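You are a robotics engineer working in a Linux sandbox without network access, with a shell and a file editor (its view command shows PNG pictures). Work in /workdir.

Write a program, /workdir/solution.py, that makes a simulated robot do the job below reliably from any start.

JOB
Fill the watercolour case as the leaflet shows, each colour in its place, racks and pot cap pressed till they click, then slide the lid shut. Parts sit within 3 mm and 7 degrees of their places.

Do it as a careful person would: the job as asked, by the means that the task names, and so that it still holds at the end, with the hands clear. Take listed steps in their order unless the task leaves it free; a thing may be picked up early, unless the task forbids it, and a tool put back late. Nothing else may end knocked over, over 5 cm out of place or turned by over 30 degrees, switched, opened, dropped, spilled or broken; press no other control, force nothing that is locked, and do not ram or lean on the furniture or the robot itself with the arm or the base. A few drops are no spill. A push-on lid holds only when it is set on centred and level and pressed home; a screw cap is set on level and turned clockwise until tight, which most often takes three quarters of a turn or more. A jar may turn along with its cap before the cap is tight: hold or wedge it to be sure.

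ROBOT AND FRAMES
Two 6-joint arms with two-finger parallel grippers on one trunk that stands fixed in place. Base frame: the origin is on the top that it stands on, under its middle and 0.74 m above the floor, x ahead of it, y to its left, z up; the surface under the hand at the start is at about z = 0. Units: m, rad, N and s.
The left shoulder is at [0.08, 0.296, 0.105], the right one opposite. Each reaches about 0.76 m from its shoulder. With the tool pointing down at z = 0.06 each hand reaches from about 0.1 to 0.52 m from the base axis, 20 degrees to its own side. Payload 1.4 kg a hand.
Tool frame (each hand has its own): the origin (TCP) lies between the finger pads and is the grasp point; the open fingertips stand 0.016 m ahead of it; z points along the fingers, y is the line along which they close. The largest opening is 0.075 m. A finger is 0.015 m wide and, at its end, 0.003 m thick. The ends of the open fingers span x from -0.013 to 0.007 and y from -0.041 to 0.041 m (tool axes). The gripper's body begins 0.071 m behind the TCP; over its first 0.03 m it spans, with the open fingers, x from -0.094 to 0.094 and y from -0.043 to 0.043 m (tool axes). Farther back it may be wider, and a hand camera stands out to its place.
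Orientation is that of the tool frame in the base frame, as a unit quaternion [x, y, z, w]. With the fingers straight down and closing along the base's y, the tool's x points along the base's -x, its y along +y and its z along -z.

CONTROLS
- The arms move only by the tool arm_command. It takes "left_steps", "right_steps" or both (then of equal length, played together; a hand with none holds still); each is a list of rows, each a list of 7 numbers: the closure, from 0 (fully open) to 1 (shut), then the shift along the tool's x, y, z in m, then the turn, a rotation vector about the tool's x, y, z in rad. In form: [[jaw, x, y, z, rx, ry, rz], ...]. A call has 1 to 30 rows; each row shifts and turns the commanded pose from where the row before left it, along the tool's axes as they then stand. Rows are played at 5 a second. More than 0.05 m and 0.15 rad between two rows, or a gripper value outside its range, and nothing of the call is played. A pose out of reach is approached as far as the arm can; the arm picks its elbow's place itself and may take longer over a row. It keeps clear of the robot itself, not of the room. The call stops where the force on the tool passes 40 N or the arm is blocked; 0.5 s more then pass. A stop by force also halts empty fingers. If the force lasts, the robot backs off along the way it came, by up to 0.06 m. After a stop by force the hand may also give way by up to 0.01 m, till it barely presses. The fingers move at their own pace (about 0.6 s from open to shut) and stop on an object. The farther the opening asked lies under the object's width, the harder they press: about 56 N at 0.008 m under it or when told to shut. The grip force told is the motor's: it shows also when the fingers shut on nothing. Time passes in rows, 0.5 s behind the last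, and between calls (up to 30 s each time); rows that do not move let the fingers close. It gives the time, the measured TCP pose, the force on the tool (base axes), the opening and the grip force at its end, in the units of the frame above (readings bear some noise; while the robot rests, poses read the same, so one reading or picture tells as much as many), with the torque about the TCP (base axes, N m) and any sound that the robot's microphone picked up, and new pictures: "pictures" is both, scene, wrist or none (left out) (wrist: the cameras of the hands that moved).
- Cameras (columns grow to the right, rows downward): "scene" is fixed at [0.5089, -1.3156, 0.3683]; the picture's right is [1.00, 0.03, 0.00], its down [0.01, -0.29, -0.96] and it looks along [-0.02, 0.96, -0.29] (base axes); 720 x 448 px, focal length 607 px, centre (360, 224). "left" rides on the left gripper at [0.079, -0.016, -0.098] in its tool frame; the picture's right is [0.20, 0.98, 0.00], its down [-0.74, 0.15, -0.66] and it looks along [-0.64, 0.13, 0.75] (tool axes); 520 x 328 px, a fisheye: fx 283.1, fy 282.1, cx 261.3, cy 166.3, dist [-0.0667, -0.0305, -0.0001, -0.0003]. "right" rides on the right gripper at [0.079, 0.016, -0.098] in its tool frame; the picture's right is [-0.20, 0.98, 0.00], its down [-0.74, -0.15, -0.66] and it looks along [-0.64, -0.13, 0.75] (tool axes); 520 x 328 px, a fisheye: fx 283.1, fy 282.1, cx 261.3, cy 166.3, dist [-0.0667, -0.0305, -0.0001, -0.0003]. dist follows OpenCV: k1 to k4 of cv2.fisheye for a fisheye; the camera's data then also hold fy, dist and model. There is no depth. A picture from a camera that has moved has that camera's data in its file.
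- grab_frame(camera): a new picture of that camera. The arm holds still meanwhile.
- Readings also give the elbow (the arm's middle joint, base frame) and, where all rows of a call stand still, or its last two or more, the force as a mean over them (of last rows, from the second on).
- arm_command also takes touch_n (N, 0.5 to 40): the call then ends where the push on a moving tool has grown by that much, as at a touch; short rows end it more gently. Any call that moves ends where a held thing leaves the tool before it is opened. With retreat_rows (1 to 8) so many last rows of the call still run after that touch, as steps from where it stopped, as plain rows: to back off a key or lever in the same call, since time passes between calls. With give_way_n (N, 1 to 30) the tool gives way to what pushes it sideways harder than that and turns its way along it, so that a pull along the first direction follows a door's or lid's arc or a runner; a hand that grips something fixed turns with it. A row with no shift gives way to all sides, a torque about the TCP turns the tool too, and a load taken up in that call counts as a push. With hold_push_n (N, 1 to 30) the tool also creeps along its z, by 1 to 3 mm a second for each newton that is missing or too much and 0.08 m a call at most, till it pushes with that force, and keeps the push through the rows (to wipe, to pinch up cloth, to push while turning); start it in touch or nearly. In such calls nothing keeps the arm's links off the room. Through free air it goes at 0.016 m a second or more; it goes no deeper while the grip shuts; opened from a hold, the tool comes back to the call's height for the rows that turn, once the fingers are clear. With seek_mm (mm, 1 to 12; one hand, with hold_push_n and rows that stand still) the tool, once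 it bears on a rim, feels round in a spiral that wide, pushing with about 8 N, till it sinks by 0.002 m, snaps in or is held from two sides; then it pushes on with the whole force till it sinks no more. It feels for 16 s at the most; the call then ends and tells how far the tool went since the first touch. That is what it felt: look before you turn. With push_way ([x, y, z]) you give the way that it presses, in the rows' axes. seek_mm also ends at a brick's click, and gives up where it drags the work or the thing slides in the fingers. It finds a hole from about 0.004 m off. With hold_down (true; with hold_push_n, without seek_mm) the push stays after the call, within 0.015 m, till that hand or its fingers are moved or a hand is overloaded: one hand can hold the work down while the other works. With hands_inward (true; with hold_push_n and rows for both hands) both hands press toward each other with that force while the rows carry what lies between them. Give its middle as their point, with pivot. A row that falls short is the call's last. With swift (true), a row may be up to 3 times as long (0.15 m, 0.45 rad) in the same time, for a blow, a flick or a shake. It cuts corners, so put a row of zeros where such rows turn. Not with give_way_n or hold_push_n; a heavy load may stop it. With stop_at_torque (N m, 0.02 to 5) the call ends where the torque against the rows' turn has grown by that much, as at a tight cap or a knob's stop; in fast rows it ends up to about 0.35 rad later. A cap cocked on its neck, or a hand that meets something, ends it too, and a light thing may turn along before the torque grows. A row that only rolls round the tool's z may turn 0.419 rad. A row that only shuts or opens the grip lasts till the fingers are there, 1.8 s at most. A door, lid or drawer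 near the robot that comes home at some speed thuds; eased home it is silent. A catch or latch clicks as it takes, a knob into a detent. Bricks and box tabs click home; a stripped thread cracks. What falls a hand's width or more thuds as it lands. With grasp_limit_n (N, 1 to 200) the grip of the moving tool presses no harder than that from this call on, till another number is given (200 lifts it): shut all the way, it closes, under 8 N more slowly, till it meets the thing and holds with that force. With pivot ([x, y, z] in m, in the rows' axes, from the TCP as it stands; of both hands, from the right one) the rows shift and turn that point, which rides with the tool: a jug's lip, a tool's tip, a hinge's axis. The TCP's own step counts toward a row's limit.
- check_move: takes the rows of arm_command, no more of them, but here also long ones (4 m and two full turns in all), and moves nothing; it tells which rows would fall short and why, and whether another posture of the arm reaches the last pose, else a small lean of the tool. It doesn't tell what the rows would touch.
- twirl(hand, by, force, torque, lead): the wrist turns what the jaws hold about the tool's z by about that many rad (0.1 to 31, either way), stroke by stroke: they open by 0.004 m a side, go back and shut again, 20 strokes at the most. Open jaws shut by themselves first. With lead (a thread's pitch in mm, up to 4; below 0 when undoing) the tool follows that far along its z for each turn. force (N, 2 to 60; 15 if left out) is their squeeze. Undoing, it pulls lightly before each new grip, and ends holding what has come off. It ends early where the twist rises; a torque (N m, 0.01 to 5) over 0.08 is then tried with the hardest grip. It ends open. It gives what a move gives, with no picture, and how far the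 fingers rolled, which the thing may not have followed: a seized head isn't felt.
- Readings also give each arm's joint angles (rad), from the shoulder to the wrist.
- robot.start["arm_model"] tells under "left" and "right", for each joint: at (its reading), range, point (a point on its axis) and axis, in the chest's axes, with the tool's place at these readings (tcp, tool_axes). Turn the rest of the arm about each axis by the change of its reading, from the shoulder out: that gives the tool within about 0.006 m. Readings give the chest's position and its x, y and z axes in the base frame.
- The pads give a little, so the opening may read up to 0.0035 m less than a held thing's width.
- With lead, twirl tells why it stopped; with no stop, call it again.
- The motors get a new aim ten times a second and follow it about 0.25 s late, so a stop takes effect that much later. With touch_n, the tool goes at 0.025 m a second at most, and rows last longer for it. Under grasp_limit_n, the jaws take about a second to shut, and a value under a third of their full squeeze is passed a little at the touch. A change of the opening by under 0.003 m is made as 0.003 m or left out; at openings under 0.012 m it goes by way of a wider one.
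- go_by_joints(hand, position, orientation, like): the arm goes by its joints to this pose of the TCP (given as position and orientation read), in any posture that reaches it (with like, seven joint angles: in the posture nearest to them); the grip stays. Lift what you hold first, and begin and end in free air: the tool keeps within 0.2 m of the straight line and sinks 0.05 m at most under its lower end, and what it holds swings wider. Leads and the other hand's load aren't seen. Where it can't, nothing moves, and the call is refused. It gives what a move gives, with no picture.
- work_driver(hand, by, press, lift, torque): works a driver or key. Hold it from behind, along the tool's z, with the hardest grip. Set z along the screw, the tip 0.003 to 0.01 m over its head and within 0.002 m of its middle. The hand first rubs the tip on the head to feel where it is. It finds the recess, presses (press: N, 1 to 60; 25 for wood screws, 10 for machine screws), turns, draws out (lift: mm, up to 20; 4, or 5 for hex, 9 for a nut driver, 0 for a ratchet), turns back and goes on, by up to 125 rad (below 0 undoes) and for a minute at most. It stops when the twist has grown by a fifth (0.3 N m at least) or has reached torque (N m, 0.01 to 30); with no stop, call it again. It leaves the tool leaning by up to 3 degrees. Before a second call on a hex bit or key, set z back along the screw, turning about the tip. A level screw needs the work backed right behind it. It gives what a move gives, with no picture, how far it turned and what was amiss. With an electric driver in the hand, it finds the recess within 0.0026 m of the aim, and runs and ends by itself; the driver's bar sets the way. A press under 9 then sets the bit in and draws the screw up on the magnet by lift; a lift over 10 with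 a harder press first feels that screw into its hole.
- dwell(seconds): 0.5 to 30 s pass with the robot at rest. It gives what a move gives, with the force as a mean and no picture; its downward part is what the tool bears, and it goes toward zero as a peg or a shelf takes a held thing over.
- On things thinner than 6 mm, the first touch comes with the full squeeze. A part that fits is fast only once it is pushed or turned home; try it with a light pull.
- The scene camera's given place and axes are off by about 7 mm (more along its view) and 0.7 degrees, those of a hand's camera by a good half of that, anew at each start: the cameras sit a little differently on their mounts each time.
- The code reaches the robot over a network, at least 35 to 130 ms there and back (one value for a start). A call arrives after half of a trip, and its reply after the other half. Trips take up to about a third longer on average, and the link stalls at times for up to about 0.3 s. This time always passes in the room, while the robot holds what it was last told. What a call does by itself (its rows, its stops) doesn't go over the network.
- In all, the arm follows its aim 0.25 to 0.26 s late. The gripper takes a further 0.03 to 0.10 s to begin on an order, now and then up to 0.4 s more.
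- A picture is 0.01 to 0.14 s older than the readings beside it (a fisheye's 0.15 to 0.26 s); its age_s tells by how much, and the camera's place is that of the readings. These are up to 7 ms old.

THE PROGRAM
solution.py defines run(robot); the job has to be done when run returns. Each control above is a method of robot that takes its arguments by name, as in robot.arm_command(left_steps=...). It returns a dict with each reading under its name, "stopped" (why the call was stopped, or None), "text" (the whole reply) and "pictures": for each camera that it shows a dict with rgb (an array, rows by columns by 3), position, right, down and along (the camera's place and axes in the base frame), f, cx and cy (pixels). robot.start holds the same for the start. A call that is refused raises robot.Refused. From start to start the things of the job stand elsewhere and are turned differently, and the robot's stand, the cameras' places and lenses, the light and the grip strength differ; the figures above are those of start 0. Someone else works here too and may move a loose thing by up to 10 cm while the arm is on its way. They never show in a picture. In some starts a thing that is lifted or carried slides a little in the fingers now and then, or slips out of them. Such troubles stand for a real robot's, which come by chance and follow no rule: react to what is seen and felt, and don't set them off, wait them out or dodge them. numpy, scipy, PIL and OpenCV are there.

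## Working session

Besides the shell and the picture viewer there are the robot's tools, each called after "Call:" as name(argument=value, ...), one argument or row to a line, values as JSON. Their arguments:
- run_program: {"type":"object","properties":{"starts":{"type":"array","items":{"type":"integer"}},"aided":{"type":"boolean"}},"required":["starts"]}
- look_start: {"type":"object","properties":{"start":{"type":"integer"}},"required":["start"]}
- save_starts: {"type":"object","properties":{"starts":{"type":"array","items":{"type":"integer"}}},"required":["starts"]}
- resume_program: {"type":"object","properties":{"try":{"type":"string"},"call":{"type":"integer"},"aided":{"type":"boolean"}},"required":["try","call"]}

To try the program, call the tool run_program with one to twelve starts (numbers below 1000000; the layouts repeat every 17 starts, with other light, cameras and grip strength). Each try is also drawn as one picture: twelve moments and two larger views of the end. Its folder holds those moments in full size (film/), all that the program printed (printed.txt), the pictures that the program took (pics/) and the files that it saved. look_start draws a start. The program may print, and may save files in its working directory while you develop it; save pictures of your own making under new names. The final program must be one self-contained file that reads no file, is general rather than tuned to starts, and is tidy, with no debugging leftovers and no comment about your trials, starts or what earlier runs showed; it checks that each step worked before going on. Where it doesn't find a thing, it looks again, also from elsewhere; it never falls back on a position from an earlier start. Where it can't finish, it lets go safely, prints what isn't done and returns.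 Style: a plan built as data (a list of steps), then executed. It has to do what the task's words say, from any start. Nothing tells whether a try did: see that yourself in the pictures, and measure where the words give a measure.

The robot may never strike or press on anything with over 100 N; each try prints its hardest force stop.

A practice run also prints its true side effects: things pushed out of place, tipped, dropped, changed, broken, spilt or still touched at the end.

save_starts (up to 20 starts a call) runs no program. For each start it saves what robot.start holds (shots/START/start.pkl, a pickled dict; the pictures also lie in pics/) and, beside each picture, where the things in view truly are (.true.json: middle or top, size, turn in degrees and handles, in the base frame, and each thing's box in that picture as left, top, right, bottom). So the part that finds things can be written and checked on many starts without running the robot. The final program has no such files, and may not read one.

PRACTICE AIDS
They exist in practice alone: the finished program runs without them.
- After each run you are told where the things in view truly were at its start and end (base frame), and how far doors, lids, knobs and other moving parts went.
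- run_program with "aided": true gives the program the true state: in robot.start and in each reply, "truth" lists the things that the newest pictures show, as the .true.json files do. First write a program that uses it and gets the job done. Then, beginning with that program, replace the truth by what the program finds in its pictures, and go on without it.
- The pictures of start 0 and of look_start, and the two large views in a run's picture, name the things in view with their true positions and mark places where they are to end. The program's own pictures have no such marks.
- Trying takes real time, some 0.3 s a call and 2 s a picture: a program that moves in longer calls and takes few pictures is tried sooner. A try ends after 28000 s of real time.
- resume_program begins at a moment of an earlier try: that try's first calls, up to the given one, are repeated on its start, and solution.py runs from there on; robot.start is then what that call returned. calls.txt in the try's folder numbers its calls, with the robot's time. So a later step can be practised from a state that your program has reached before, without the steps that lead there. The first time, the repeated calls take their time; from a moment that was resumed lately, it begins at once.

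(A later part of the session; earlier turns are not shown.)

```bash
cd /workdir && cat src/k_handler.py
```

```text
# ---------------------------------------------------------------- handling things on the bench

GRIP_FORCES = {"pan": 56, "rack": 56, "well": 20, "pot": 20, "cap": 20, "brush": 25, "lid": 56, "case": 56, "board": 56}
HELD_DOUBT = np.diag([0.001, 0.0007, 0.0005, 0.01, 0.015, 0.01]) ** 2
SLIP_DOUBT = np.diag([0.0025, 0.001, 0.004, 0.02, 0.15, 0.02]) ** 2
CASE_DOUBT = (0.003, 0.003, 0.003, 0.01, 0.01, 0.02)
NO_FORCE = np.zeros(3)


def close_fit(view, kind, wire, T, doubt, reaches, **options):
    """A fit in one close picture."""
    noise = depth_noise(view, kind, T)
    found = fit(view, wire, T, doubt + noise, reaches, paint_at(view, kind, T), **options)
    found.T = nudge(T, doubt @ np.linalg.solve(doubt + noise, between(T, found.T)))
    return found


def way_up(view, kind, T, hidden):
    """The pose of a hollow part that stands on one end, overturned if a picture shows that it is the other end."""
    mouth = ring(kind.mouth, 2 * kind.half[2] / MM, BRIGHT) * (1, 1, 1, -1, -1, -1, 1)
    found = fit(view, lambda eye, up: mouth, T if T[2, 2] > 0 else T @ kind.overturn, [0.0003] * 3 + [0.005] * 3, (2,), hidden=hidden)
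    open_above = (T[2, 2] > 0) != (kind is CAP_KIND)
    note("  mouth %.2f" % found.score, found.count, open_above)
    return T @ kind.overturn if found.count > 24 and (found.score < 0.33 if open_above else found.score > 0.55) else T


class Handler:
    """Finds, takes, puts down and drags things, with one arm at a time while the other is parked."""

    def __init__(self, robot):
        self.robot, self.arms = robot, [Arm(robot, "left"), Arm(robot, "right")]
        self.room, self.busy = None, self.arms[0]
        self.hands = []     # the arms that are near enough to the bench to be of use
        self.home = None    # where the board with the lid stood

    def use(self, arm):
        if self.busy is not arm:
            self.room.travel(self.busy, self.room.parked(self.busy))
            self.busy = arm

    def go(self, arm, tool):
        """Travel to a pose of the tool and take a picture there."""
        self.use(arm)
        self.room.travel(arm, arm.reach(tool[None])[0], still=2)
        return self.room.look(arm)

    def draw_back(self, arm):
        arm.glide(hover(arm.tool, 0.015), hover(arm.tool), still=2)
        return self.room.look(arm)

    def look_round(self, arm, point, views):
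        """A picture of a point from another side than the views have it from; None if the arm has no such pose."""
        room = self.room
        tools = pose(point) @ rot_z(heading(point - arm.root)) @ SLANTS @ shift(z=-0.085)
        rays = unit(apply(tools, arm.mount[:3, 3]) - point)
        apart = np.min([np.full(len(rays), 0.5)] + [norm(rays - unit(view.eye - point)) for view in views], 0)
        q = inverse(arm.root, tools)
        able = (arm.slack(q) > 0.05) & (rays[:, 2] > 0.6)
        able[able] = room.clearance(arm, q[able], arm.gap) > 0.012
        worths = apart + 0.8 * rays[:, 2] - 0.06 * np.abs(q - arm.q).max(1) - 0.4 * room.behind_walls(point + 0.15 * rays, point + 0.003 * UP)
        return self.go(arm, tools[able][worths[able].argmax()]) if able.any() else None

    def aligned(self, views):
        """Views of the case, shifted so that they agree on its place."""
        views = [copy(view) for view in views]
        for view, case in zip(views, [self.spot_case(view, 0.014) for view in views]):
            view.T = self.room.case.T @ inv(case) @ view.T
        return views

    def viewer(self, point):
        """The arm that is best placed to look at a point."""
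        return min(self.hands, key=lambda arm: abs(norm(point - arm.root) - 0.3) - 0.15 * (arm is self.busy))

    def look_closely(self, points):
        """Views of each of some points from two sides."""
        views = []
        for point in points:
            arm, own = self.viewer(point), []
            for _ in range(2):
                own += filter(None, [self.look_round(arm, point, own)])
            views += own
        return views

    def survey(self):
        """Find the bench with the scene camera, then all that is on it with the hands' cameras."""
        view = View(self.robot.grab_frame(camera="scene")["pictures"]["scene"])
        view.balance(grey_gain(view.rgb, ~view.blocked))
        view.blocked |= view.cover_balls(np.vstack([arm.balls() for arm in self.arms] + [MAST_BALLS]))
        for arm in self.arms:
            arm.sync()
        bench = find_bench(view)
        if bench is None:
            for arm in self.arms:
                arm.follow([moved(arm, arm.q, 0.06 * UP)])
            raise Trouble("the leaflet and the boards were not found")
        room = self.room = Room(self.arms, bench)
        points = bench_points(room)

        def away(arm):
            return norm(arm.root[:2] - apply(bench, (-0.25, 0, 0))[:2])

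        main, second = sorted(self.arms, key=away)
        self.busy, hands = second, [main, second][:1 + (away(second) < 0.6)]
        self.use(main)
        views = scan(room, main, points, 5, (0, FULL_GAP, 0.03))
        if second in hands:
            self.use(second)
            own, others = (norm(points[:, :2] - arm.root[:2]) for arm in (second, main))
            views += scan(room, second, points[own < np.clip(others + 0.15, 0.35, away(second) + 0.05)], 14, (0, FULL_GAP, 0.03))
        calibrate(room, views)
        find_parts(room, views, points)
        idle = room.other(self.busy)
        room.travel(idle, room.parked(idle))
        self.hands, self.home = hands, room.boards[1].T

    def search(self, middle=None):
        """Look anew at all that lies round a point, or on the whole table, and closely at what isn't clear."""
        room, views, case_views = self.room, [], []

        def within(points, radius):
            return norm(points[..., :2] - (points if middle is None else middle)[..., :2]) < radius

        points = bench_points(room, whole=True)
        points = points[within(points, 0.24)]
        reaches = np.array([norm(points[:, :2] - arm.root[:2]) - 0.12 * (arm is self.busy) for arm in self.hands])
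        for arm in sorted(self.hands, key=lambda arm: arm is not self.busy):
            own = points[reaches.argmin(0) == self.hands.index(arm)]
            if len(own) > 8:
                self.use(arm)
                views += scan(room, arm, own, 3)
        if within(room.case.middle, 0.17):
            room.put_case(relocate(room, room.case, views))
        for board in room.boards:
            if board.drags and within(board.middle, 0.17):
                board.T = relocate(room, board, views)
        if within(room.case.middle, 0.22):
            case_views = self.aligned(self.look_closely(apply(room.case.T, MM * np.array([[-60, 0, 25], [55, 0, 25]]))))
        held = [arm.held for arm in self.arms]
        known = [part for part in room.parts if part.seat is not None or part in held or not within(part.middle, 0.17)]
        room.lost += [part for part in room.parts if part not in known]
        room.parts = list(known)
        find_parts(room, views, points, case_views, 0.35)
        note("search", len(views), "views; found", [(p.colour or p.kind.name, round(p.score, 2)) for p in room.parts[len(known):]], len(room.parts))
        unclear = [part for part in room.parts[len(known):] if part.score < 0.65]
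        room.lost = [part for part in room.lost if not part.among([other for other in room.parts if other not in unclear])]
        unclear += [part for part in room.lost if within(part.middle, 0.17) and not part.among(room.parts, False)][-3:]
        if unclear:
            views += self.look_closely([part.middle for part in unclear if not room.case.covers(part)])
            room.parts = known
            find_parts(room, views, points, case_views)
            note("  again", [(p.colour or p.kind.name, round(p.score, 2)) for p in room.parts if p.seat is None], len(room.parts))

    def recover(self, everywhere):
        """After a trouble: get the hand clear, look anew round it or everywhere, and put down what it holds."""
        room, arm = self.room, self.busy
        if not self.hands:
            return
        if not arm.synced:
            arm.sync()
        part, middle = arm.held, arm.tool[:3, 3]
        room.mishaps.append(arm.tool)
        if part is not None and (part.seat is not None or arm.empty):
            arm.held = None
            room.parts = [other for other in room.parts if other is not part or part.seat is not None]
        if arm.held is None and arm.gap > arm.opening + 0.002:
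            arm.grip(min(arm.gap + 0.01, FULL_GAP))
        way = room.way_out(arm, arm.q, np.clip(0.09 - middle[2], 0.01, 0.06))
        arm.follow([moved(arm, arm.q, share * way) for share in np.linspace(0.2, 1, 5)], 0.012)
        self.search(None if everywhere else middle)
        for arm in self.hands:
            if arm.held is not None:
                self.put_away(arm)

    def spot(self, part, view, reach=0.01, height=0.0015):
        """Fit a thing that should lie at rest in a picture; height is the doubt in that."""
        kind, room = part.kind, self.room
        if part is room.case:
            return self.spot_case(view)
        if kind is not LID_KIND and room.behind_walls(apply(part.T, kind.rim), view.eye).mean() > 0.8:
            note("spot: hidden")
            return part.T
        view = view.without([apply(other.T, other.kind.corners) for other in room.parts
                             if other is not part and other.seat is not None and other.kind is PAN_KIND])
        size, height = kind.half.max(), max(height, 0.003 * ramp(unit(view.eye - part.middle)[2], 0.5, 0.2))
        T = sweep(view, kind.wire, part.T, reach, 0 if kind.round and part.T[2, 2] > 0.9 else reach / 3 / size / DEG, size)
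        guesses = [T]
        for grow in (0.003, -0.003) * (reach > 0.005 and part.seat is None):
            rest = room.settled(kind, levelled(T), grow)
            if all(norm(between(guess, rest)[3:]) > 0.08 for guess in guesses):
                guesses.append(rest)
        fits = [close_fit(view, kind, kind.wire, guess, np.diag([0.003, 0.003, height, lean, lean, 0.05]) ** 2, (6, 4, 2.5),
                          hidden=None if kind is LID_KIND else room.behind_walls)
                for guess in guesses for lean in [0.004 + 0.1 * norm(between(guess, levelled(guess))[3:])]]
        found = max(fits, key=lambda found: found.score + 0.03 * (found is fits[0]))
        note("spot", kind.name, part.colour, ["%.2f" % f.score for f in fits], between(part.T, found.T), "tilt %.0f" % (tilt_of(found.T) / DEG))
        if found.score < (0.22 if reach < 0.005 else 0.33 if kind is PAN_KIND and not room.case.covers(part) else 0.4):
            room.phantoms.append((kind, part.middle))
            raise Trouble(f"the {kind.name} is not where it was")
        if found.score > 0.33:
            part.T = found.T
        if kind.mouth and reach > 0.005 and abs(part.T[2, 2]) > 0.9 and unit(view.eye - part.middle)[2] > 0.6:
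            part.T = way_up(view, kind, part.T, room.behind_walls)
        if kind is PAN_KIND and reach > 0.005 and part.T[2, 2] > 0.7 and (tone := top_tone(view, kind, part.T)) is not None:
            part.paints.append(tone)
            room.name_paints()
            likeliest = min(PAINTS, key=lambda name: unlike(tone, PAINTS[name]))
            note("  colour", part.colour, likeliest, "%.1f" % unlike(tone, PAINTS[likeliest]), tone)
            if part.colour != likeliest and (part.colour is None or unlike(tone, PAINTS[part.colour]) > 15):
                room.phantoms.append((kind, part.middle))
                raise Trouble(f"the pan is not {part.colour}")
        return part.T

    def spot_held(self, arm, view):
        """Fit the held part in a picture; it counts as having slipped only if that fits clearly better."""
        kind, T, turn = arm.held.kind, view.tool @ arm.hold, both_parts(view.tool)
        wire = kind.wire if T[2, 3] > MM * CASE_HEIGHT else kind.upper_wire
        fits = [close_fit(view, kind, wire, T, turn @ doubt @ turn.T, reaches, hidden=self.room.behind_walls,
                          blocked=view.off_lens if kind is PAN_KIND else None)
                for doubt, reaches in ((HELD_DOUBT, (5, 3, 2)), (SLIP_DOUBT, (6, 4, 3, 2)), (SLIP_DOUBT, (20, 12, 8, 5, 3, 2)))]
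        found = max(fits, key=lambda found: found.score + 0.06 * (found is fits[0]))
        note("held", ["%.2f" % f.score for f in fits], found.count, between(arm.hold, inv(view.tool) @ found.T), "gap %.1f" % (arm.gap / MM))
        if arm.empty:
            raise Trouble(f"the {kind.name} slipped out of the fingers")
        if found.score > 0.3:
            arm.hold = inv(view.tool) @ found.T
        arm.held.T = view.tool @ arm.hold

    def spot_case(self, view, reach=0.01):
        """The case's pose as a picture has it, if that is within reach of the last one."""
        room = self.room
        racks = [part for part in room.parts if part.kind is RACK_KIND and part.seat is not None]
        view = view.without([apply(part.T, part.kind.corners) for part in room.parts
                             if part not in racks and (part.kind is not LID_KIND or part.seat is not None)])

        def wire(eye, up):
            tops = np.vstack([RACK_TOP[:0]] + [RACK_TOP + np.r_[rack.seat[:3, 3], 0, 0, 0, 0] for rack in racks])
            return np.vstack([case_wire(eye), tops[~behind(tops[:, :3], eye, CASE_WALLS)]])

        fits = [fit(view, wire, T, CASE_DOUBT, (6, 4, 2.5))
                for T in (room.case.T, sweep(view, wire, room.case.T, reach, 300 * reach, 0.1))]
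        found = fits[fits[1].score > fits[0].score + 0.03]
        note("case %.2f n %d" % (found.score, found.count), between(room.case.T, found.T))
        if found.score < 0.45 or norm((found.T - room.case.T)[:2, 3]) > reach + 0.005:
            raise Trouble("the case is not where it was")
        room.put_case(found.T)
        return found.T

    def feel(self, arm, part, grasp):
        """Touch the ground on both sides of a small part, which tells its height better than pictures; False if it can't."""
        room, tips = self.room, np.vstack([TIP + (0, side * (grasp.opening / 2 + 0.001), 0) for side in (1, -1)])
        if part.kind in LARGE_KINDS:
            return False

        def heights(tool):
            return np.array([(apply(tool, tips)[:, 2] - room.support(apply(tool, tips), grow)).min() for grow in (0.003, -0.003)])

        wanted, rest = part.T @ shift(y=-0.01 * grasp.by_rim) @ grasp.T, room.settled(part.kind, levelled(part.T))
        error = part.middle[2] - apply(rest, part.kind.middle)[2]
        if abs(error) > 0.012 or heights(wanted)[1] - error > 0.016:
            return False
        floor = shift(z=error - heights(wanted)[1]) @ wanted
        arm.glide(hover(wanted, 0.012), shift(z=0.006) @ floor, still=2)
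        step = np.clip(14 * arm.give(UP), 0.003, 0.014)
        for depth in np.arange(step - 0.006, step + 0.0075, step):
            before = apply(arm.tool, PAD)[2]
            arm.glide(shift(z=-depth) @ floor, still=2)
            if before - apply(arm.tool, PAD)[2] < 0.7 * step:
                break
        felt = min(heights(arm.tool), key=lambda height: abs(height - error))
        note("feel: seen %.1f felt" % (error / MM), heights(arm.tool) / MM, arm.force, "step %.0f depth %.0f" % (step / MM, depth / MM))
        if abs(felt - error) > 0.007 and abs(felt) > 0.004:
            return False
        ray = unit(part.middle - apply(hover(wanted), arm.mount[:3, 3]))
        way = ray * ray[2] + 0.12 * UP
        part.T = pose((felt - error) * way / way[2]) @ part.T
        return True

    def approach(self, part, move):
        """Bring the open hand over a thing and look at it; False if the move then turns out not to suit."""
        arm, room, colour = move.arm, self.room, part.colour
        equal = inv(part.T) @ move.start
        part.T, arm.opening = move.start, move.grasp.opening
        if part.seat is not None:
            part.seat = part.seat @ equal
        view = self.go(arm, hover(part.T @ move.grasp.T))
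        if part.kind is not BOARD_KIND:
            self.spot(part, view, 0.016 if part.kind.round else 0.01, 0.004)
        if part.kind in LARGE_KINDS:
            return norm(between(move.start, part.T)[3:]) < 0.22
        rim = apply(room.case.T, CASE_RIM + MM * CASE_HEIGHT * UP)
        if norm(rim - part.middle).min() < 0.1 and view.sees(view.project(rim)).mean() > 0.3:
            self.spot_case(view)
        seen = shift(z=apply(move.start, part.kind.middle)[2] - part.middle[2]) @ part.T
        gap = room.clearance(arm, arm.reach((seen @ move.grasp.T)[None]), arm.opening, None, room.boxes([part]))[0]
        if gap > -0.0015 and part.colour == colour and norm(between(move.start, seen)[3:]) < 0.22:
            return True
        note("replan gap %.1f" % (gap / MM), between(move.start, seen))
        part.T = seen
        return False

    def descend(self, part, move):
        """Lower the open fingers to a thing that they have approached, and look at it from there."""
        arm, grasp = move.arm, move.grasp
        felt = self.feel(arm, part, grasp)
        if not felt:
            arm.glide(hover(part.T @ grasp.T, 0.015), part.T @ grasp.T, still=2)
        if part.kind not in (CASE_KIND, BOARD_KIND, BRUSH_KIND):
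            self.spot(part, self.room.look(arm), 0.01 if grasp.by_rim else 0.004, 0.0004 if felt else 0.0015)

    def seize(self, part, move):
        """Shut the fingers across a thing; gives its pose in the tool frame."""
        arm, grasp, kind = move.arm, move.grasp, part.kind
        self.descend(part, move)
        wanted, allowed = part.T @ grasp.T, np.array([0.002, 0.003, 0.001]) * (3 if kind in LARGE_KINDS else 1.5 if kind.round else 1)
        for attempt in range(5):
            miss = np.abs(arm.miss(wanted))
            note("miss", arm.miss(wanted) / MM)
            if np.any(miss > allowed):
                arm.glide(*[hover(wanted, 0.01 + miss[2])] * int(attempt > 0 or miss[2] > 0.008), wanted, pace=0.008, still=2)
            if arm.settle(wanted, allowed * (1 + attempt / 3)):
                break
        else:
            raise Trouble(f"the hand did not get to the {kind.name}")
        arm.grip(0, grasp_limit_n=GRIP_FORCES[kind.name])
        miss = arm.miss(wanted)
        note("gap %.1f" % (arm.gap / MM), arm.reply[arm.name + "_grip_force"], miss / MM)
        if not -0.005 < arm.gap - grasp.width < 0.003:
            self.room.phantoms.append((kind, part.middle))
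            raise Trouble(f"the {kind.name} was not gripped")
        return pose(-miss * (1, 0, 1)) @ inv(grasp.shut)

    def pinch(self, part, move):
        """Hook a cup by its near rim, tip it till its wall lies along the fingers and shut them; gives its pose in the tool frame."""
        arm, grasp, kind = move.arm, move.grasp, part.kind
        tall, tilt, end = 2 * kind.half[2], tilt_of(grasp.T @ DOWN), yaw_of(grasp.shut @ DOWN)
        self.descend(part, move)

        def tool(back, height):
            return part.T @ astride(kind, back, height, tilt, arm.opening, end)

        def creep(goal, way):
            """Slide the lower fingertip over the ground till it is so far back from where the wall was; gives how far it is."""
            for back in goal + way * np.arange(0, 0.01, 0.0015):
                arm.glide(tool(back, -0.003), pace=0.003, forces=(-1.2 * UP,), still=2)
                back = -arm.miss(tool(0, 0)) @ (tool(0, 0)[:3, :3].T @ part.T[:3, 1])
                note("creep %.1f %.1f" % (goal / MM, back / MM), arm.miss(tool(0, 0)) @ (tool(0, 0)[:3, :3].T @ part.T[:3, :3]) / MM, "gap %.1f" % (arm.gap / MM), truth(kind.name))
                if way * (goal - back) < 0.001:
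                    break
            return back

        arm.glide(tool(0.005, 0.007), pace=0.006, still=2)
        arm.settle(tool(0.005, 0.007), (0.0012, 0.003, 0.003))
        arm.glide(tool(0.005, -0.002), pace=0.004, forces=(NO_FORCE, -UP))
        creep(0, -1)
        arm.opening = (tall - 0.003) * np.sin(tilt) + 0.0025
        start = creep(-0.003, -1)
        creep(start + 0.3 * tall, 1)
        arm.opening -= 0.0035
        creep(start + 0.56 * tall, 1)
        arm.grip(0, grasp_limit_n=GRIP_FORCES[kind.name])
        note("pinch gap %.1f" % (arm.gap / MM), truth(kind.name))
        return inv(grasp.shut)

    def take(self, part, move):
        arm = move.arm
        arm.hold, arm.held, arm.grasp = (self.pinch if move.grasp.by_rim else self.seize)(part, move), part, move.grasp
        self.room.carried.append(part)
        arm.glide(hover(arm.tool), pace=0.02, still=2)
        if arm.empty:
            raise Trouble(f"the {part.kind.name} did not come along")

    def let_go(self, arm, opening):
        arm.push(NO_FORCE, still=1)
        arm.held.T, arm.held = arm.tool @ arm.hold, None
        arm.grip(opening)

    def put(self, part, move):
        arm = move.arm
        self.spot_held(arm, self.go(arm, hover(move.end @ inv(arm.hold))))
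        wanted = move.end @ inv(arm.hold)
        arm.glide(hover(wanted, 0.012), shift(z=0.002) @ wanted, still=0)
        arm.glide(shift(z=-0.003) @ wanted, pace=0.003, forces=(NO_FORCE, -1.5 * UP))
        note("put", between(wanted, arm.tool))
        if part.kind is CAP_KIND and abs(move.end[2, 2]) < 0.5:
            self.roll_over(arm)
        self.let_go(arm, move.grasp.opening)
        part.T = self.room.settled(part.kind, levelled(part.T))
        self.spot(part, self.draw_back(arm), 0.014)

    def roll_over(self, arm):
        """Let a cap that stands on its edge turn in a light grip, till it is bound to fall on its open end."""
        cap = arm.tool @ arm.hold
        way = -unit(cap[:3, 2] * (1, 1, 0))
        arm.grip(0, grasp_limit_n=5)
        arm.glide(pose(0.018 * way - 0.004 * UP) @ arm.tool, pace=0.004, forces=(-3 * UP, 2 * way - 3 * UP), still=2)
        arm.hold = inv(arm.tool) @ pose(cap[:3, 3] + 0.017 * way)

    def put_away(self, arm):
        """Stand what an arm holds on a free place."""
        move = first_move(self.room, [arm], arm.held, None)
        if move is None:
            raise Trouble(f"there is no place to put the {arm.held.kind.name}")
        note("== put away", "tilt %.0f" % (tilt_of(move.end @ inv(arm.hold) @ DOWN) / DEG), "lean %.0f" % (tilt_of(move.end) / DEG))
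        self.put(arm.held, move)

    def slide(self, part, path, pull):
        """Take hold of the case, its lid or a board and slide it as far along a path as an arm can, against a friction of pull N."""
        move, path = farthest_move(self.room, self.hands, part, path)
        note("== slide", part.kind.name, move.arm.name, len(path))
        self.approach(part, move)
        arm, hold = move.arm, self.seize(part, move)
        tools = (path @ inv(path[0]) @ arm.tool @ hold if part.kind is LID_KIND else path) @ inv(hold)
        arm.glide(*tools[1:], forces=pull * unit(np.diff(apply(tools, PAD), axis=0) * (1, 1, 0)))
        note("slid", between(tools[-1], arm.tool), arm.force)
        arm.push(NO_FORCE, still=1)
        arm.grip(move.grasp.opening)
        return arm.tool @ hold

    def drag(self, drag):
        """Press the shut fingers on a thing and draw it along."""
        arm, part, room = drag.arm, drag.part, self.room
        tip, before = fingertip(drag.tool), part.T
        spot = apply(inv(before) @ drag.tool, tip)
        note("== drag", part.colour or part.kind.name, "gain %.1f" % drag.gain, spot / MM, drag.way / MM, "tilt %.0f" % (tilt_of(drag.tool @ DOWN) / DEG))
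        arm.opening, part.drags = 0, part.drags + 1
        self.spot(part, self.go(arm, hover(drag.tool)), height=0.004)
        touch = pose(apply(part.T, spot) - apply(before, spot)) @ drag.tool
        press = -(3 + 0.6 * part.kind.weight) * UP
        pull = press + 0.5 * (part.kind.weight - press[2]) * unit(drag.way)
        arm.glide(hover(touch, 0.012), shift(z=0.002) @ touch, pace=0.008, still=0)
        arm.glide(shift(z=-0.002) @ touch, pace=0.002, forces=(NO_FORCE, press), point=tip)
        start = apply(arm.tool, tip)
        note("touch", between(touch, arm.tool), arm.force)
        arm.glide(pose(drag.way - 0.002 * UP) @ touch, pace=0.008, forces=(pull,), point=tip)
        way = (apply(arm.tool, tip) - start) * (1, 1, 0)
        note("drawn", way / MM, between(pose(drag.way) @ touch, arm.tool), arm.force)
        arm.push(NO_FORCE, still=1)
        part.T = room.settled(part.kind, levelled(dragged(part, start, way)))
        self.spot(part, self.draw_back(arm), 0.018, 0.004)

    def make_room(self, for_board):
        """Drag the case by a wall to where the lid can be slid in, if need be out of the board's way; gives the arms that can do that."""
        room = self.room
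        toward = unit(min(((arm.root - self.home[:3, 3]) * (1, 1, 0) for arm in self.hands), key=norm))
        swept = [(pose(way * toward) @ self.home, *BOARD_KIND.boxes[0]) for way in (0, 0.1)]

        def cost_of(places):
            in_the_way = ramp(room.plan_gap(places, CASE_RIM, swept), 0.01, -0.03)
            return np.min([entry_costs(arm, places) for arm in self.hands], 0) + 8 * in_the_way * for_board

        def fitters(place, spare=0):
            arm = min(self.hands, key=lambda arm: entry_costs(arm, place))
            return [arm] if lid_fits(room, arm, place, spare) else []

        for _ in range(6):
            path = case_path(room, cost_of, fitters)
            if path is None:
                return fitters(room.case.T)
            room.put_case(self.slide(room.case, path, 5.5))
            self.spot_case(self.draw_back(self.busy))
        raise Trouble("the case would not go where it is wanted")

    def move_board(self, board, path):
        """Slide the lid's board by a brush rest, and look where it and the lid have got to."""
        board.drags += 1
        before, board.T = board.T, level(self.slide(board, path, 3.5))
        for part in self.room.parts:
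            if part.seat is None and Part(BOARD_KIND, before).covers(part):
                part.T = board.T @ inv(before) @ part.T
            elif part.seat is None and Part(BOARD_KIND, before).covers(part, 0.025):
                part.T = self.room.settled(part.kind, levelled(part.T))
        self.draw_back(self.busy)
        self.search(board.middle)
        note("BOARD", between(self.home, board.T))

    def bring_nearer(self, part):
        """Drag a part, or the board under or in front of it, to where it is easier to take; False if that can't be done."""
        room, board, kind = self.room, self.room.boards[1], part.kind

        def cost_of(poses):
            return remoteness(room, self.hands, kind, poses)

        def by_board():
            if board.drags > 2 or not board.covers(part, 0.04) or cost_of(part.T) < 2:
                return False
            if kind is not LID_KIND:
                self.make_room(True)
            path = board_path(room, board, lambda poses: cost_of(poses @ inv(board.T) @ part.T))
            if path is not None:
                self.move_board(board, path)
            return path is not None

        def by_fingertip():
            if part.drags > 4 or kind in (WELL_KIND, POT_KIND) and part.T[2, 2] > 0.7 or kind is BRUSH_KIND or room.case.covers(part):
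                return False
            drag = best_drag(room, self.hands, part, lambda poses: cost_of(poses) + 0.8 * uneven(room, kind, poses) * (kind is not LID_KIND))
            if drag is not None:
                self.drag(drag)
            return drag is not None

        return by_board() or by_fingertip() if kind is LID_KIND else by_fingertip() or by_board()
```

```bash
cd /workdir && cat t149.py t150.py; cat dev.py | head -80
```

```text
# t149.py RUN from to: camera pose error in later views, by boards and case
from dl import *
lib.note=lambda *a:None
r=sys.argv[1];w=loadck(r,'s1');room=w.room;V,L=views_of(r);R={c:rep for c,n,k,rep in L if 'left_position' in rep}
for c,v in V.items():
    if not int(sys.argv[2])<=c<=int(sys.argv[3]): continue
    a=[a for a in room.arms if a.name==v.e['arm']][0];rep=R[max(k for k in R if k<=c)];a.read(rep)
    def wire(eye,up):
        out=[]
        for T,f in [(b.T,board_wire) for b in room.boards]+[(room.case.T,case_wire)]+[(p.T,p.kind.wire) for p in room.parts if p.kind in (PAN_KIND,RACK_KIND) and c<330]:
            x=f(apply(inv(T),eye),UP);out.append(np.c_[apply(T,x[:,:3]),x[:,3:6]@T[:3,:3].T,x[:,6]])
        return np.vstack(out)
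    J=jacobian(a.root,a.q,np.zeros(3));S=J@np.diag(np.square([.02,.04,.04,.08,.03,.03]))@J.T
    f=fit(v,wire,np.eye(4),S,(60,40,24,14,8,5,3,2));tool=inv(f.T)@v.tool
    q=inverse(a.root,tool);q0=inverse(a.root,v.tool)
    print(c,a.name[0],'%.2f'%f.score,f.count,np.round(a.motor/DEG),'dq',np.round((q-q0)/DEG,1),'d',mm(between(v.tool,tool)),'tilt %.0f'%(tilt_of(v.tool@DOWN)/DEG))
from t145 import *
RD=eval(os.environ.get('RD','[.015,.015,.015]'))
lib.ERROR_DOUBT=np.r_[lib.ERROR_DOUBT,RD]
def locate(self,view):
    view.tool=pose(self.errors[15:])@forward(self.root,self.joints(view.motor,view.way));view.T=view.tool@self.mount
Arm.locate=locate
m0=Calibration.model
def model(self,view,landmark):
    T,J,noise=m0(self,view,landmark)
    if landmark is not None: i=18*self.arms.index(view.arm)+15;J[:3,i:i+3]=-np.eye(3)
    return T,J,noise
Calibration.model=model
TR={212:(341,202,165),213:(352,247,31),214:(374,-371,59),215:(297,238,-159),216:(333,-402,131),217:(206,100,-155),218:(273,-245,-16),219:(427,-301,67),220:(316,-392,50),221:(394,-317,71),222:(386,-365,29),223:(264,-86,-180)}
l0=rp.loadck
def load(*a):
    w=l0(*a)
    for arm in w.arms: arm.errors=np.zeros(18)
    return w
rp.loadck=load
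if __name__=='__main__':
  res={}
  for s in sys.argv[1:]:
    s=rundir(s).split('/')[-1];w,room,views=prep(s);calibrate(room,views);C=keep[-1];t=TR.get(int(s[-3:]),(0,0,0))
    print(s,'cost %.0f/%d'%(sum(min(x,60) for x in C.misfits.values()),len(C.misfits)),'case err',np.round(room.case.T[:2,3]/MM-t[:2]),'%.1f'%((yaw_of(room.case.T)/DEG-t[2]+180)%360-180))
    for k,a in enumerate(room.arms):
        if any(v.arm is a for v in views):
            print('  ',a.name[0],np.round(a.errors[:6]/DEG,1),np.round(a.errors[6:9],3),mm(a.errors[9:15]),'root',np.round(a.errors[15:]/MM,1),'+-%.1f'%(C.covariance[18*k+17,18*k+17]**.5/MM),flush=True)


# ================================================================ development harness
import pickle, io, glob as _glob, traceback, time as _time
np.set_printoptions(precision=1, suppress=True, linewidth=200)
QUIET = False
class Spy:
    def __init__(s, robot, count=0):
        s.robot, s.count, s.log, s.start, s.Refused, s.views = robot, count, [], robot.start, robot.Refused, []
    def __getattr__(s, name):
        def call(**k):
            s.count += 1
            r = getattr(s.robot, name)(**k)
            s.log.append((s.count, name, {a: b for a, b in k.items() if 'steps' not in a}, {a: b for a, b in r.items() if a != 'pictures'}))
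            extra = [l for l in r['text'].split('\n') if not l.startswith(('left_', 'right_', 'chest', 'clock')) and 'joints allow' not in l]
            if name != 'grab_frame' and extra: note('  >>', ' | '.join(extra)[:300])
            return r
        return call
SPY = None
LINES = []
def note(*items):
    def show(x):
        if isinstance(x, np.ndarray) and x.shape == (6,): return '[%.1f %.1f %.1f | %.1f %.1f %.1f]' % (*(x[:3] / MM), *(x[3:] / DEG))
        return str(x)
    line = ' '.join([str(SPY.count if SPY else '')] + [show(x) for x in items])
    LINES.append(line)
    if not QUIET: print(line)
def _shared():
    out = {n: v for n, v in globals().items() if isinstance(v, (type, Kind, type(note))) and getattr(v, '__module__', None) == note.__module__}
    out['SPY'] = SPY
    return out
def dump(obj, path):
    names = {id(v): n for n, v in _shared().items() if v is not None}
    class P(pickle.Pickler):
        def persistent_id(s, o): return names.get(id(o))
    with open(path, 'wb') as f: P(f).dump(obj)
def undump(path):
    class U(pickle.Unpickler):
        def persistent_load(s, n): return globals()[n]
    with open(path, 'rb') as f: return U(f).load()
def checkpoint(w, name):
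    dump((SPY.count, w), f'ck_{name}.pkl'); flush(); return name + ' %ds' % (_time.time() - T0)
T0 = _time.time()
def flush():
    open('notes.txt', 'w').write('\n'.join(LINES) + '\n')
_look = Room.look
def _spied_look(room, arm):
    v = _look(room, arm)
    if SPY is not None and room.case is not None:
        SPY.views.append(dict(call=SPY.count, rgb=cv2.imencode('.jpg', v.rgb, [1, 97, cv2.IMWRITE_JPEG_SAMPLING_FACTOR, cv2.IMWRITE_JPEG_SAMPLING_FACTOR_444])[1], T=v.T, tool=v.tool, gap=v.gap, arm=arm.name, blocked=np.packbits(v.blocked), gain=v.gain, focal=v.focal, centre=v.centre, dist=v.dist,
                              case=room.case.T, parts=[(p.kind.name, p.T, p.colour) for p in room.parts], hold=arm.hold, held=arm.held and arm.held.kind.name))
    return v
Room.look = _spied_look
Arm.force = property(lambda arm: np.array(arm.reply[arm.name + '_contact_force']))
_follow = Arm.follow
LAGS = []
def _spied_follow(arm, path, pace=0.04, still=1, forces=(0 * UP,), **k):
    q0 = arm.q
    _follow(arm, path, pace, still, forces, **k)
    if len(path): LAGS.append(dict(call=SPY.count, arm=arm.name, q0=q0, path=np.array(path), pace=pace, still=still, force=np.array(forces[-1]), aim=arm.aim, motor=arm.motor, q=arm.q, droop=arm.droop(arm.q), z=arm.tool[2, 3], friction=arm.friction(arm.q), rub=arm.rub))
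Arm.follow = _spied_follow
_final_run = run
def run(robot):
    global SPY
    SPY = Spy(robot)
    try:
        if RESUME:
            SPY.count, w = undump(_glob.glob('/workdir/runs/%s*/ck_%s.pkl' % RESUME)[0])
            if w.room and not hasattr(w.room, 'carried'): w.room.carried = [Part(k, np.eye(4)) for k in (PAN_KIND, CAP_KIND, WELL_KIND, POT_KIND)]
        else:
            w = Worker(SPY)
        experiment(w)
    except Exception:
        print(" | ".join(l.strip() for l in traceback.format_exc(limit=-4).split("\n")[1:] if "~" not in l and "^" not in l)[-600:])
    finally:
        pickle.dump(dict(log=SPY.log, views=SPY.views, lags=LAGS), open('log.pkl', 'wb')); open('notes.txt', 'w').write('\n'.join(LINES) + '\n')
def pick(w, name, colour=None, k=0):
    return [p for p in w.room.parts if p.kind.name == name and (colour is None or p.colour == colour)][k]
def truth(name, near=None):
    """the true place of a thing in the case's frame (mm), from the latest reply that lists both"""
```

```bash
cd /workdir && cat t145.py dl.py rp.py; sed -n 1,140p src/a_geometry.py | grep -n "def \|^[A-Z]" | head -60
```

```text
# t145.py runs...: replay the calibration; V=1 draws the left/main views
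import rp,os
from dl import *
import lib
lib.note=lambda *a:None
keep=[];init=Calibration.__init__
def spy(s,a): init(s,a);keep.append(s)
Calibration.__init__=spy
def prep(s):
    w,views,truth=rp.survey_of(s);room=w.room
    v=View(rp.picture(s,sorted(f[:-5] for f in os.listdir('runs/%s/pics'%s) if f.endswith('scene.json'))[1]));v.balance(grey_gain(v.rgb,~v.blocked));room.bench=find_bench(v)
    return w,room,views
f3=lambda T:'None' if T is None else '(%.0f %.0f %.1f)'%(T[0,3]/MM,T[1,3]/MM,yaw_of(T)/DEG)
def report(s,room,views):
    C=keep[-1];print(s,'bench',f3(room.bench),'boards',f3(room.boards[0].T),f3(room.boards[1].T),'case',f3(room.case.T))
    for a in room.arms:
        if any(v.arm is a for v in views):
            print('  ',a.name,np.round(a.errors[:6]/DEG,1),np.round(a.errors[6:9],3),mm(a.errors[9:]),*['%s:%s'%(n,[int(min(x,99)) for (v,k),x in C.misfits.items() if k is l and v.arm is a]) for n,l in (('b0',room.boards[0]),('b1',room.boards[1]),('c',room.case),('f',None))])
if __name__=='__main__':
  for s in sys.argv[1:]:
    s=rundir(s).split('/')[-1];w,room,views=prep(s);print('bench0',f3(room.bench));calibrate(room,views);report(s,room,views)
    if os.environ.get('V'):
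        ims=[]
        for v in [v for v in views if v.arm.name==os.environ['V']][:12]:
            im=canvas(v,.9,.8)
            for b in room.boards: overlay(im,v,board_wire,b.T,.9)
            overlay(im,v,case_wire,room.case.T,.9,(0,255,255));cv2.putText(im,str(v.call),(4,16),0,.55,(0,255,255),2);ims.append(im)
        sheet(ims,4)
# load a checkpoint offline
from vw import *
import lib,types
def loadck(run,name):
    class U(pickle.Unpickler):
        def persistent_load(s,n): return None if n=='SPY' else getattr(lib,n)
    w=U(open(rundir(run)+'/ck_%s.pkl'%name,'rb')).load()[1]
    if w.room and not hasattr(w.room,'carried'): w.room.carried=[Part(k,np.eye(4)) for k in KINDS]
    return w
def mm(x): return '[%.1f %.1f %.1f | %.1f %.1f %.1f]'%(*(x[:3]/MM),*(x[3:]/DEG))
lib.note=lambda *a:print(*[mm(x) if isinstance(x,np.ndarray) and x.shape==(6,) else x for x in a])
# rebuild a run's views offline
from dl import *
import json
def picture(run,name):
    f='runs/%s/pics/%s'%(run,name);d=json.load(open(f+'.json'));d['rgb']=cv2.imread(f+'.png')[:,:,::-1].copy();return d
def survey_of(run):
    w=loadck(run,'s1');L=pickle.load(open('runs/%s/log.pkl'%run,'rb'))['log'];room=w.room;views=[];truth={}
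    last=int([l for l in open('runs/%s/notes.txt'%run) if 'STEP warm rack' in l][0].split()[0])
    names=sorted(f[:-5] for f in os.listdir('runs/%s/pics'%run) if f.endswith('.json') and '.true' not in f and not f.startswith('000'))
    room.case=None;room.parts=[];room.boards=[];k=0
    for a in room.arms: a.errors=a.errors*0;a.gain=np.ones(3)
    for c,n,kw,r in L[:last]:
        for t in r.get('truth') or []: truth.setdefault((t['name'],round(t['centre'][0],2),round(t['centre'][1],2)),t)
        if n=='grab_frame':
            name=names[k];k+=1
            if kw['camera']!='scene':
                a=[a for a in room.arms if a.name==kw['camera']][0];pic=picture(run,name)
                a.robot=types.SimpleNamespace(grab_frame=lambda camera:{'pictures':{camera:pic}});views.append(room.look(a));views[-1].call=c
        else:
            for a in room.arms: a.read(r)
    return w,views,list(truth.values())
import os
3:The hand cameras do the measuring: wire models of the case and its parts are fitted to the edges
5:Poses are 4 x 4 matrices in the base frame; a part's origin is the middle of its underside.
21:MM = 0.001
22:DEG = np.pi / 180
23:UP = np.array([0.0, 0.0, 1.0])
36:def pose(at=(0, 0, 0), turn=None):
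45:def shift(x=0.0, y=0.0, z=0.0):
49:def spin(axis, angle):
58:def rot_x(angle):
62:def rot_y(angle):
66:def rot_z(angle):
70:def rot(vector):
75:def flat(x, y, yaw, z=0.0):
79:def inv(T):
84:def apply(T, points):
89:def rotvec(T):
93:def nudge(T, step):
98:def between(A, B):
103:def heading(v):
107:def yaw_of(T):
111:def tilt_of(T):
115:def level(T, z=0.0):
119:def levelled(T):
126:def in_batches(function, items, size):
131:def wrap(angle, period=2 * np.pi):
135:def norm(v):
139:def unit(v):
```

```bash
cd /workdir && time python t149.py 071_start215 60 420 2>&1 | tail -70
```

```text
178 l 0.71 790 [-34.   5.  88.  72.  -5.  81.] dq [-0.1 -0.5  0.2 -0.2  0.1  0.1] d [-0.8 0.0 1.5 | -0.2 -0.4 0.0] tilt 10
181 l 0.27 1097 [-28.  35.  49.  62.   3.  80.] dq [-2.6 12.8 -6.2  5.3 17.2  1.9] d [19.0 20.7 -85.9 | 18.9 2.6 5.4] tilt 27
184 l 0.55 490 [-40.   5.  87.  74.   7. -10.] dq [-0.2  0.7 -2.2  1.8  0.5  0.1] d [0.8 0.0 6.3 | 0.6 -0.0 0.0] tilt 10
187 l 0.76 187 [-61.   5.  88.  72.  -4. -75.] dq [-0.4 -0.2  0.1 -0.2  0.2  0.3] d [-1.3 -0.7 0.4 | -0.1 -0.2 -0.1] tilt 9
190 l 0.82 187 [-42.  31.  53.  77.  -5. -78.] dq [-0.4 -1.6  2.3 -1.2  0.4  0.5] d [-4.0 0.8 1.2 | -0.1 -0.5 0.2] tilt 13
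193 l 0.51 146 [-38.  41.  48.  46.   4. -89.] dq [ 10.2   6.5 -13.3  11.9 -14.    0.2] d [27.5 56.8 -11.4 | -7.1 10.4 2.2] tilt 38
196 l 0.73 691 [-70. -19. 111.  76.   7.   2.] dq [-0.8 -0.4  0.2  0.1  0.4  0.6] d [-1.8 0.9 0.3 | 0.0 -0.4 -0.2] tilt 9
199 l 0.68 665 [-73. -19. 111.  76.  -4.  80.] dq [-0.5  0.1 -0.4  0.5 -0.1  0.3] d [-2.2 0.3 1.4 | 0.2 0.2 -0.1] tilt 7
203 l 0.70 23 [-93.   5.  88.  72.   0. -88.] dq [-0.3  0.1  0.   0.2  0.3 -0.1] d [-0.5 0.6 -0.4 | 0.3 -0.3 -0.3] tilt 8
206 l 0.72 704 [ -1.   4.  87.  73.  -6. -91.] dq [ 0.1 -0.4  0.   0.1 -0.1 -0.1] d [-1.1 -0.1 1.7 | -0.1 -0.2 -0.0] tilt 10
209 l 0.69 952 [ 23.  31.  53.  78.   0. -88.] dq [ 0.3  0.6 -1.2  1.1 -0.3 -0.2] d [-1.2 1.3 0.1 | -0.5 0.4 0.1] tilt 12
213 l 0.54 195 [73. 30. 54. 77.  2. 72.] dq [ 0.1  1.7  1.7 -1.4  0.6 -0.9] d [-1.8 2.9 -19.8 | -1.7 1.3 -0.7] tilt 12
216 l 0.00 0 [83. 41. 47. 47. -1. 84.] dq [0. 0. 0. 0. 0. 0.] d [0.0 0.0 0.0 | 0.0 0.0 0.0] tilt 38
219 l 0.00 0 [97. 30. 54. 77. -0. 74.] dq [0. 0. 0. 0. 0. 0.] d [0.0 0.0 0.0 | 0.0 0.0 0.0] tilt 12
222 l 0.13 251 [96.  4. 88. 72. -3. 69.] dq [-4.2 -2.1 -2.9  3.4 -8.7 -0.4] d [47.4 -10.3 32.3 | 2.5 -8.3 -6.0] tilt 9
225 l 0.25 76 [108.   5.  87.  73.  -6.  72.] dq [ 0.  -0.2 -0.5  1.8 -0.3  3.7] d [2.4 -2.5 3.5 | -1.1 -1.2 3.7] tilt 10
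228 l 0.00 0 [82. 35. 49. 62.  1. -4.] dq [0. 0. 0. 0. 0. 0.] d [0.0 0.0 0.0 | 0.0 0.0 0.0] tilt 27
231 l 0.44 417 [ 91. -19. 111.  77.   7. -87.] dq [ 1.2 -2.4  4.3 -0.9 -2.8  3.9] d [5.2 -16.6 -15.3 | -0.5 -3.1 4.9] tilt 8
236 r 0.00 0 [-123.  -20.  112.   77.    1.   81.] dq [0. 0. 0. 0. 0. 0.] d [0.0 0.0 0.0 | 0.0 0.0 0.0] tilt 5
239 r 0.00 0 [-32. -19. 111.  79.  -4. -75.] dq [0. 0. 0. 0. 0. 0.] d [0.0 0.0 0.0 | 0.0 0.0 0.0] tilt 5
242 r 0.00 0 [-17.   5.  87.  74.   2. -74.] dq [0. 0. 0. 0. 0. 0.] d [0.0 0.0 0.0 | 0.0 0.0 0.0] tilt 9
245 r 0.00 0 [-18.  30.  54.  79.  -2. -79.] dq [0. 0. 0. 0. 0. 0.] d [0.0 0.0 0.0 | 0.0 0.0 0.0] tilt 12
248 r 0.85 44 [  7.  35.  49.  64.  -2. -89.] dq [0.1 0.6 0.2 0.6 0.  0.6] d [-2.5 0.9 -7.5 | -0.4 1.3 0.7] tilt 27
251 r 0.72 83 [  7.   4.  88.  75.  -0. -83.] dq [-0.1 -0.5  0.3  0.1  0.3 -0.1] d [-1.7 -0.0 1.7 | 0.3 -0.2 -0.1] tilt 8
254 r 0.83 159 [ 32. -20. 111.  78.   5. -82.] dq [-3.  -2.1 -0.7  1.3  2.6  2.9] d [-2.4 -5.0 12.1 | 3.0 -0.5 0.2] tilt 8
257 r 0.36 356 [ 83. -19. 111.  77.  -3.   7.] dq [ -4.9  -0.1 -10.1   9.    5.5   3.1] d [-1.3 -6.8 42.3 | 2.1 5.0 -1.3] tilt 5
260 r 0.31 1240 [ 90. -19. 111.  78.   5. -73.] dq [  4.9 -14.5  30.3 -24.2 -16.3   3.4] d [34.0 -23.5 -104.9 | 9.0 -16.3 5.6] tilt 8
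263 r 0.86 191 [21.  4. 88. 74. -1. 84.] dq [ 0.3 -0.7  0.6 -0.6 -0.1 -0.5] d [-1.1 1.3 1.3 | 0.3 -0.7 -0.2] tilt 8
266 r 0.39 508 [ 1. 30. 54. 78. -6. 76.] dq [-17.5  -1.1  -1.2   0.9  15.9  10.8] d [-13.3 -87.1 5.3 | 12.7 -3.4 -3.4] tilt 13
271 l 0.61 581 [ 16.   9. 105.  68. -18.  61.] dq [-0.1 -1.6  0.8 -1.1 -0.6 -0.8] d [0.3 -1.4 3.6 | 0.0 -2.2 -0.8] tilt 19
274 l 0.30 594 [ 30. -16. 135.  44. -34.  47.] dq [ 8.6  5.9 -5.8 11.2 -9.6 -8.8] d [-5.8 12.1 26.5 | -10.6 -0.5 0.9] tilt 35
277 l 0.30 723 [ 23. -22. 134.  68. -23.  54.] dq [ -3.6  11.1 -15.2  10.3   1.7   8.3] d [28.9 3.7 36.1 | -0.9 9.8 3.6] tilt 25
280 l 0.41 610 [  2.   3. 113.  80. -10.  79.] dq [ 1.9 -6.   1.9 -1.5 -1.5 -2.7] d [-2.4 2.1 11.8 | -1.8 -6.3 -0.1] tilt 24
283 l 0.55 289 [ 93.  12. 103.  49. -24.  84.] dq [ 1.3  5.8 -2.1  0.9 -2.5 -2.1] d [-2.5 5.0 -19.8 | -3.6 -2.7 -0.9] tilt 25
286 l 0.62 183 [ 81. -10. 129.  24.  -4.  79.] dq [ 1.5 -0.4  2.1 -2.4 -2.  -1.2] d [-3.4 -1.1 -4.6 | 0.7 -1.2 -0.6] tilt 30
289 l 0.40 1233 [ 45.   7. 112.  49. -24.  82.] dq [-2.7  3.4 -8.7  8.7  4.3  2.6] d [7.4 1.0 12.1 | -0.2 6.0 0.0] tilt 24
292 l 0.55 1108 [ 33. -16. 133.  26.  -5.  78.] dq [-0.  -0.5  1.4 -1.6  0.3  0.2] d [-0.7 0.2 -3.4 | 0.5 -0.4 0.3] tilt 30
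295 l 0.53 459 [ 80.  15. 102.  50. -24.  85.] dq [ 0.8  2.  -1.2  0.8 -0.8 -0.4] d [-2.7 3.7 -5.1 | -1.6 -0.6 0.4] tilt 25
298 l 0.65 301 [ 67.  -6. 125.  24.  -4.  80.] dq [-0.   3.3 -3.7  3.8  0.5  1.8] d [0.7 4.7 -2.9 | -3.4 0.9 1.7] tilt 30
301 l 0.60 423 [ 88.   6. 113.  50. -24.  81.] dq [ 1.1  3.  -1.7  1.2 -1.  -1. ] d [-3.3 4.3 -5.8 | -2.1 -1.0 0.1] tilt 24
304 l 0.35 381 [ 75. -18. 135.  27.  -5.  78.] dq [-4.2  4.6 -8.7 10.2  5.   6.2] d [8.3 1.0 10.4 | -5.8 3.4 3.6] tilt 30
307 l 0.59 1006 [ 57.  -2. 121.  51. -24.  77.] dq [ 0.1  0.7 -0.8  0.7  0.2  0.1] d [0.2 1.5 -0.1 | -0.5 0.5 0.2] tilt 25
310 l 0.33 1020 [ 48.  26.  85.  83. -13.  88.] dq [ 3.2  3.4 -6.   4.  -5.1 -5.5] d [5.1 13.8 14.5 | -4.2 -5.2 0.1] tilt 24
313 l 0.54 482 [ 73.  24.  90.  52. -24.  87.] dq [ 0.8  1.7 -0.8  0.2 -1.1 -0.5] d [-2.4 3.9 -5.4 | -1.1 -0.7 0.2] tilt 25
316 l 0.63 480 [ 59.  34.  65.  74.   1. 102.] dq [ 0.5  2.5 -3.3  1.8 -0.9 -0.4] d [1.9 4.8 -2.3 | -1.3 -0.3 0.1] tilt 1
319 l 0.59 382 [ 90.  -8. 126.  68. -15.  49.] dq [ 0.3  2.2 -2.   1.8  0.6  0.1] d [-2.2 2.7 2.6 | -2.0 0.5 0.2] tilt 20
322 l 0.57 552 [119. -25. 144.  63. -34.  14.] dq [ 3.1  2.1 -0.2  1.3  0.7 -3.8] d [-7.0 -4.1 -2.4 | -1.0 -0.4 -0.1] tilt 35
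325 l 0.62 719 [27. 21. 91. 31.  3.  0.] dq [ 0.2 -0.3  0.4 -0.4 -0.4 -0. ] d [-0.3 0.1 0.2 | -0.2 -0.4 -0.1] tilt 30
328 l 0.33 726 [28. 27. 96. 20.  2. -0.] dq [ 0.5 -4.1  7.1 -7.9 -1.6 -0.1] d [-1.8 -1.9 3.9 | 1.2 -5.0 -0.5] tilt 31
333 l 0.75 67 [ 88. -14. 130.  27.  -0.  -3.] dq [ 0.3  0.7  1.2 -1.6 -0.1 -0.1] d [-1.2 -0.1 -7.5 | -0.3 -0.0 0.1] tilt 30
339 l 0.75 62 [ 88. -16. 131.  26.   1.  -2.] dq [ 0.3  0.6  1.  -1.2 -0.  -0.1] d [-1.4 -0.8 -6.8 | -0.4 0.0 0.2] tilt 32
342 l 0.87 64 [87. 16. 96. 62.  2. -1.] dq [ 0.1  0.5  0.8 -0.9 -0.3 -0.4] d [-0.2 -0.5 -6.3 | -0.5 -0.3 -0.2] tilt 1
345 l 0.82 55 [ 88.  19. 104.  49.   0.  -2.] dq [ 0.1  0.7  0.7 -0.9 -0.4 -0. ] d [0.4 -1.1 -6.3 | -0.4 -0.4 0.1] tilt 1
351 l 0.69 427 [-11.   6. 106.  61.  -0.  30.] dq [-0.8 -1.   0.8 -0.   0.   0.8] d [-3.9 -3.3 1.1 | -0.0 -0.2 -0.0] tilt 0
358 l 0.74 296 [-11.  11. 114.  50.   0.  29.] dq [ 0.  -0.2 -0.2 -0.2 -0.3 -0.2] d [1.7 -0.8 1.3 | -0.4 -0.5 -0.1] tilt 1
360 l 0.76 418 [-11.   8. 105.  62.   0.  29.] dq [-0.1 -0.4  0.4 -0.6 -0.1  0.1] d [0.2 -0.8 -0.4 | -0.2 -0.5 -0.0] tilt 1
367 l 0.75 292 [-10.  10. 114.  49.   0.  29.] dq [ 0.1 -0.3 -0.1 -0.3 -0.2 -0.1] d [2.3 -0.3 1.4 | -0.3 -0.7 0.1] tilt 0
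369 l 0.73 415 [-11.   7. 105.  62.   0.  29.] dq [-0.2 -0.6  0.6 -0.6 -0.1  0.4] d [-0.8 -1.4 -0.4 | -0.1 -0.5 0.1] tilt 1
376 l 0.74 296 [-11.  10. 114.  49.   1.  29.] dq [ 0.  -0.1 -0.2 -0.3 -0.3 -0.1] d [2.5 -0.9 0.9 | -0.4 -0.6 -0.1] tilt 0
380 l 0.79 400 [-11.   7. 105.  62.   0.  29.] dq [ 0.  -0.3  0.2 -0.6 -0.2 -0.1] d [1.5 -0.6 -0.1 | -0.3 -0.6 -0.0] tilt 1
383 l 0.79 409 [  2.  29.  83.  82. -14.  25.] dq [ 0.1  0.2 -0.4 -0.3 -0.2 -0.2] d [2.8 0.0 -0.0 | -0.2 -0.6 0.0] tilt 25
386 l 0.81 457 [-15.  10. 100.  63.   1.  -2.] dq [ 0.3  0.2 -0.3 -0.3 -0.3 -0.2] d [2.6 -0.2 -0.3 | -0.4 -0.3 0.0] tilt 0
395 l 0.65 62 [37. 56. 33. 66. 14. 27.] dq [ 1.6  3.2  1.5 -3.5 -0.2 -1.5] d [-4.8 15.7 -33.2 | -0.7 1.4 0.2] tilt 23
397 l 0.56 58 [37. 51. 51. 51. 13. 27.] dq [ 0.4  1.   0.8 -3.2 -0.4 -1.1] d [4.1 8.1 -10.5 | 0.8 -0.9 -0.7] tilt 24
403 l 0.84 59 [50. 34. 50. 64. -6.  4.] dq [ 0.1 -0.   0.4 -0.9 -0.1  0.5] d [1.4 2.2 -0.7 | 0.2 -0.5 0.5] tilt 26
406 l 0.60 140 [57. 31. 54. 77. -2. 75.] dq [-1.  -2.1 -0.6  1.6 -1.5  0.2] d [4.8 -13.6 18.6 | 0.2 -1.9 -1.1] tilt 12
409 l 0.68 83 [57. 40. 48. 47. -2. 81.] dq [-0.8 -2.  -2.6  1.6 -1.8  2. ] d [9.7 -10.3 35.9 | 1.1 -3.9 -0.4] tilt 38
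412 l 0.83 107 [39. 40. 49. 45.  5. 81.] dq [-0.5 -0.8 -0.7  1.9 -0.6  0.7] d [0.0 -8.9 8.6 | -0.9 -0.3 -0.3] tilt 38
415 l 0.72 128 [38. 35. 48. 63.  3. 76.] dq [ 0.7 -0.9  3.1 -1.8 -0.7 -0.4] d [-4.1 2.0 -7.5 | -0.6 0.1 0.1] tilt 27
418 l 0.78 108 [27. 35. 49. 62. -6. 84.] dq [-0.1  1.1  3.3 -1.5  0.7 -0.5] d [-1.6 0.7 -27.2 | -0.6 2.9 -0.2] tilt 28
real	0m18.224s
user	0m16.576s
sys	0m1.806s
```

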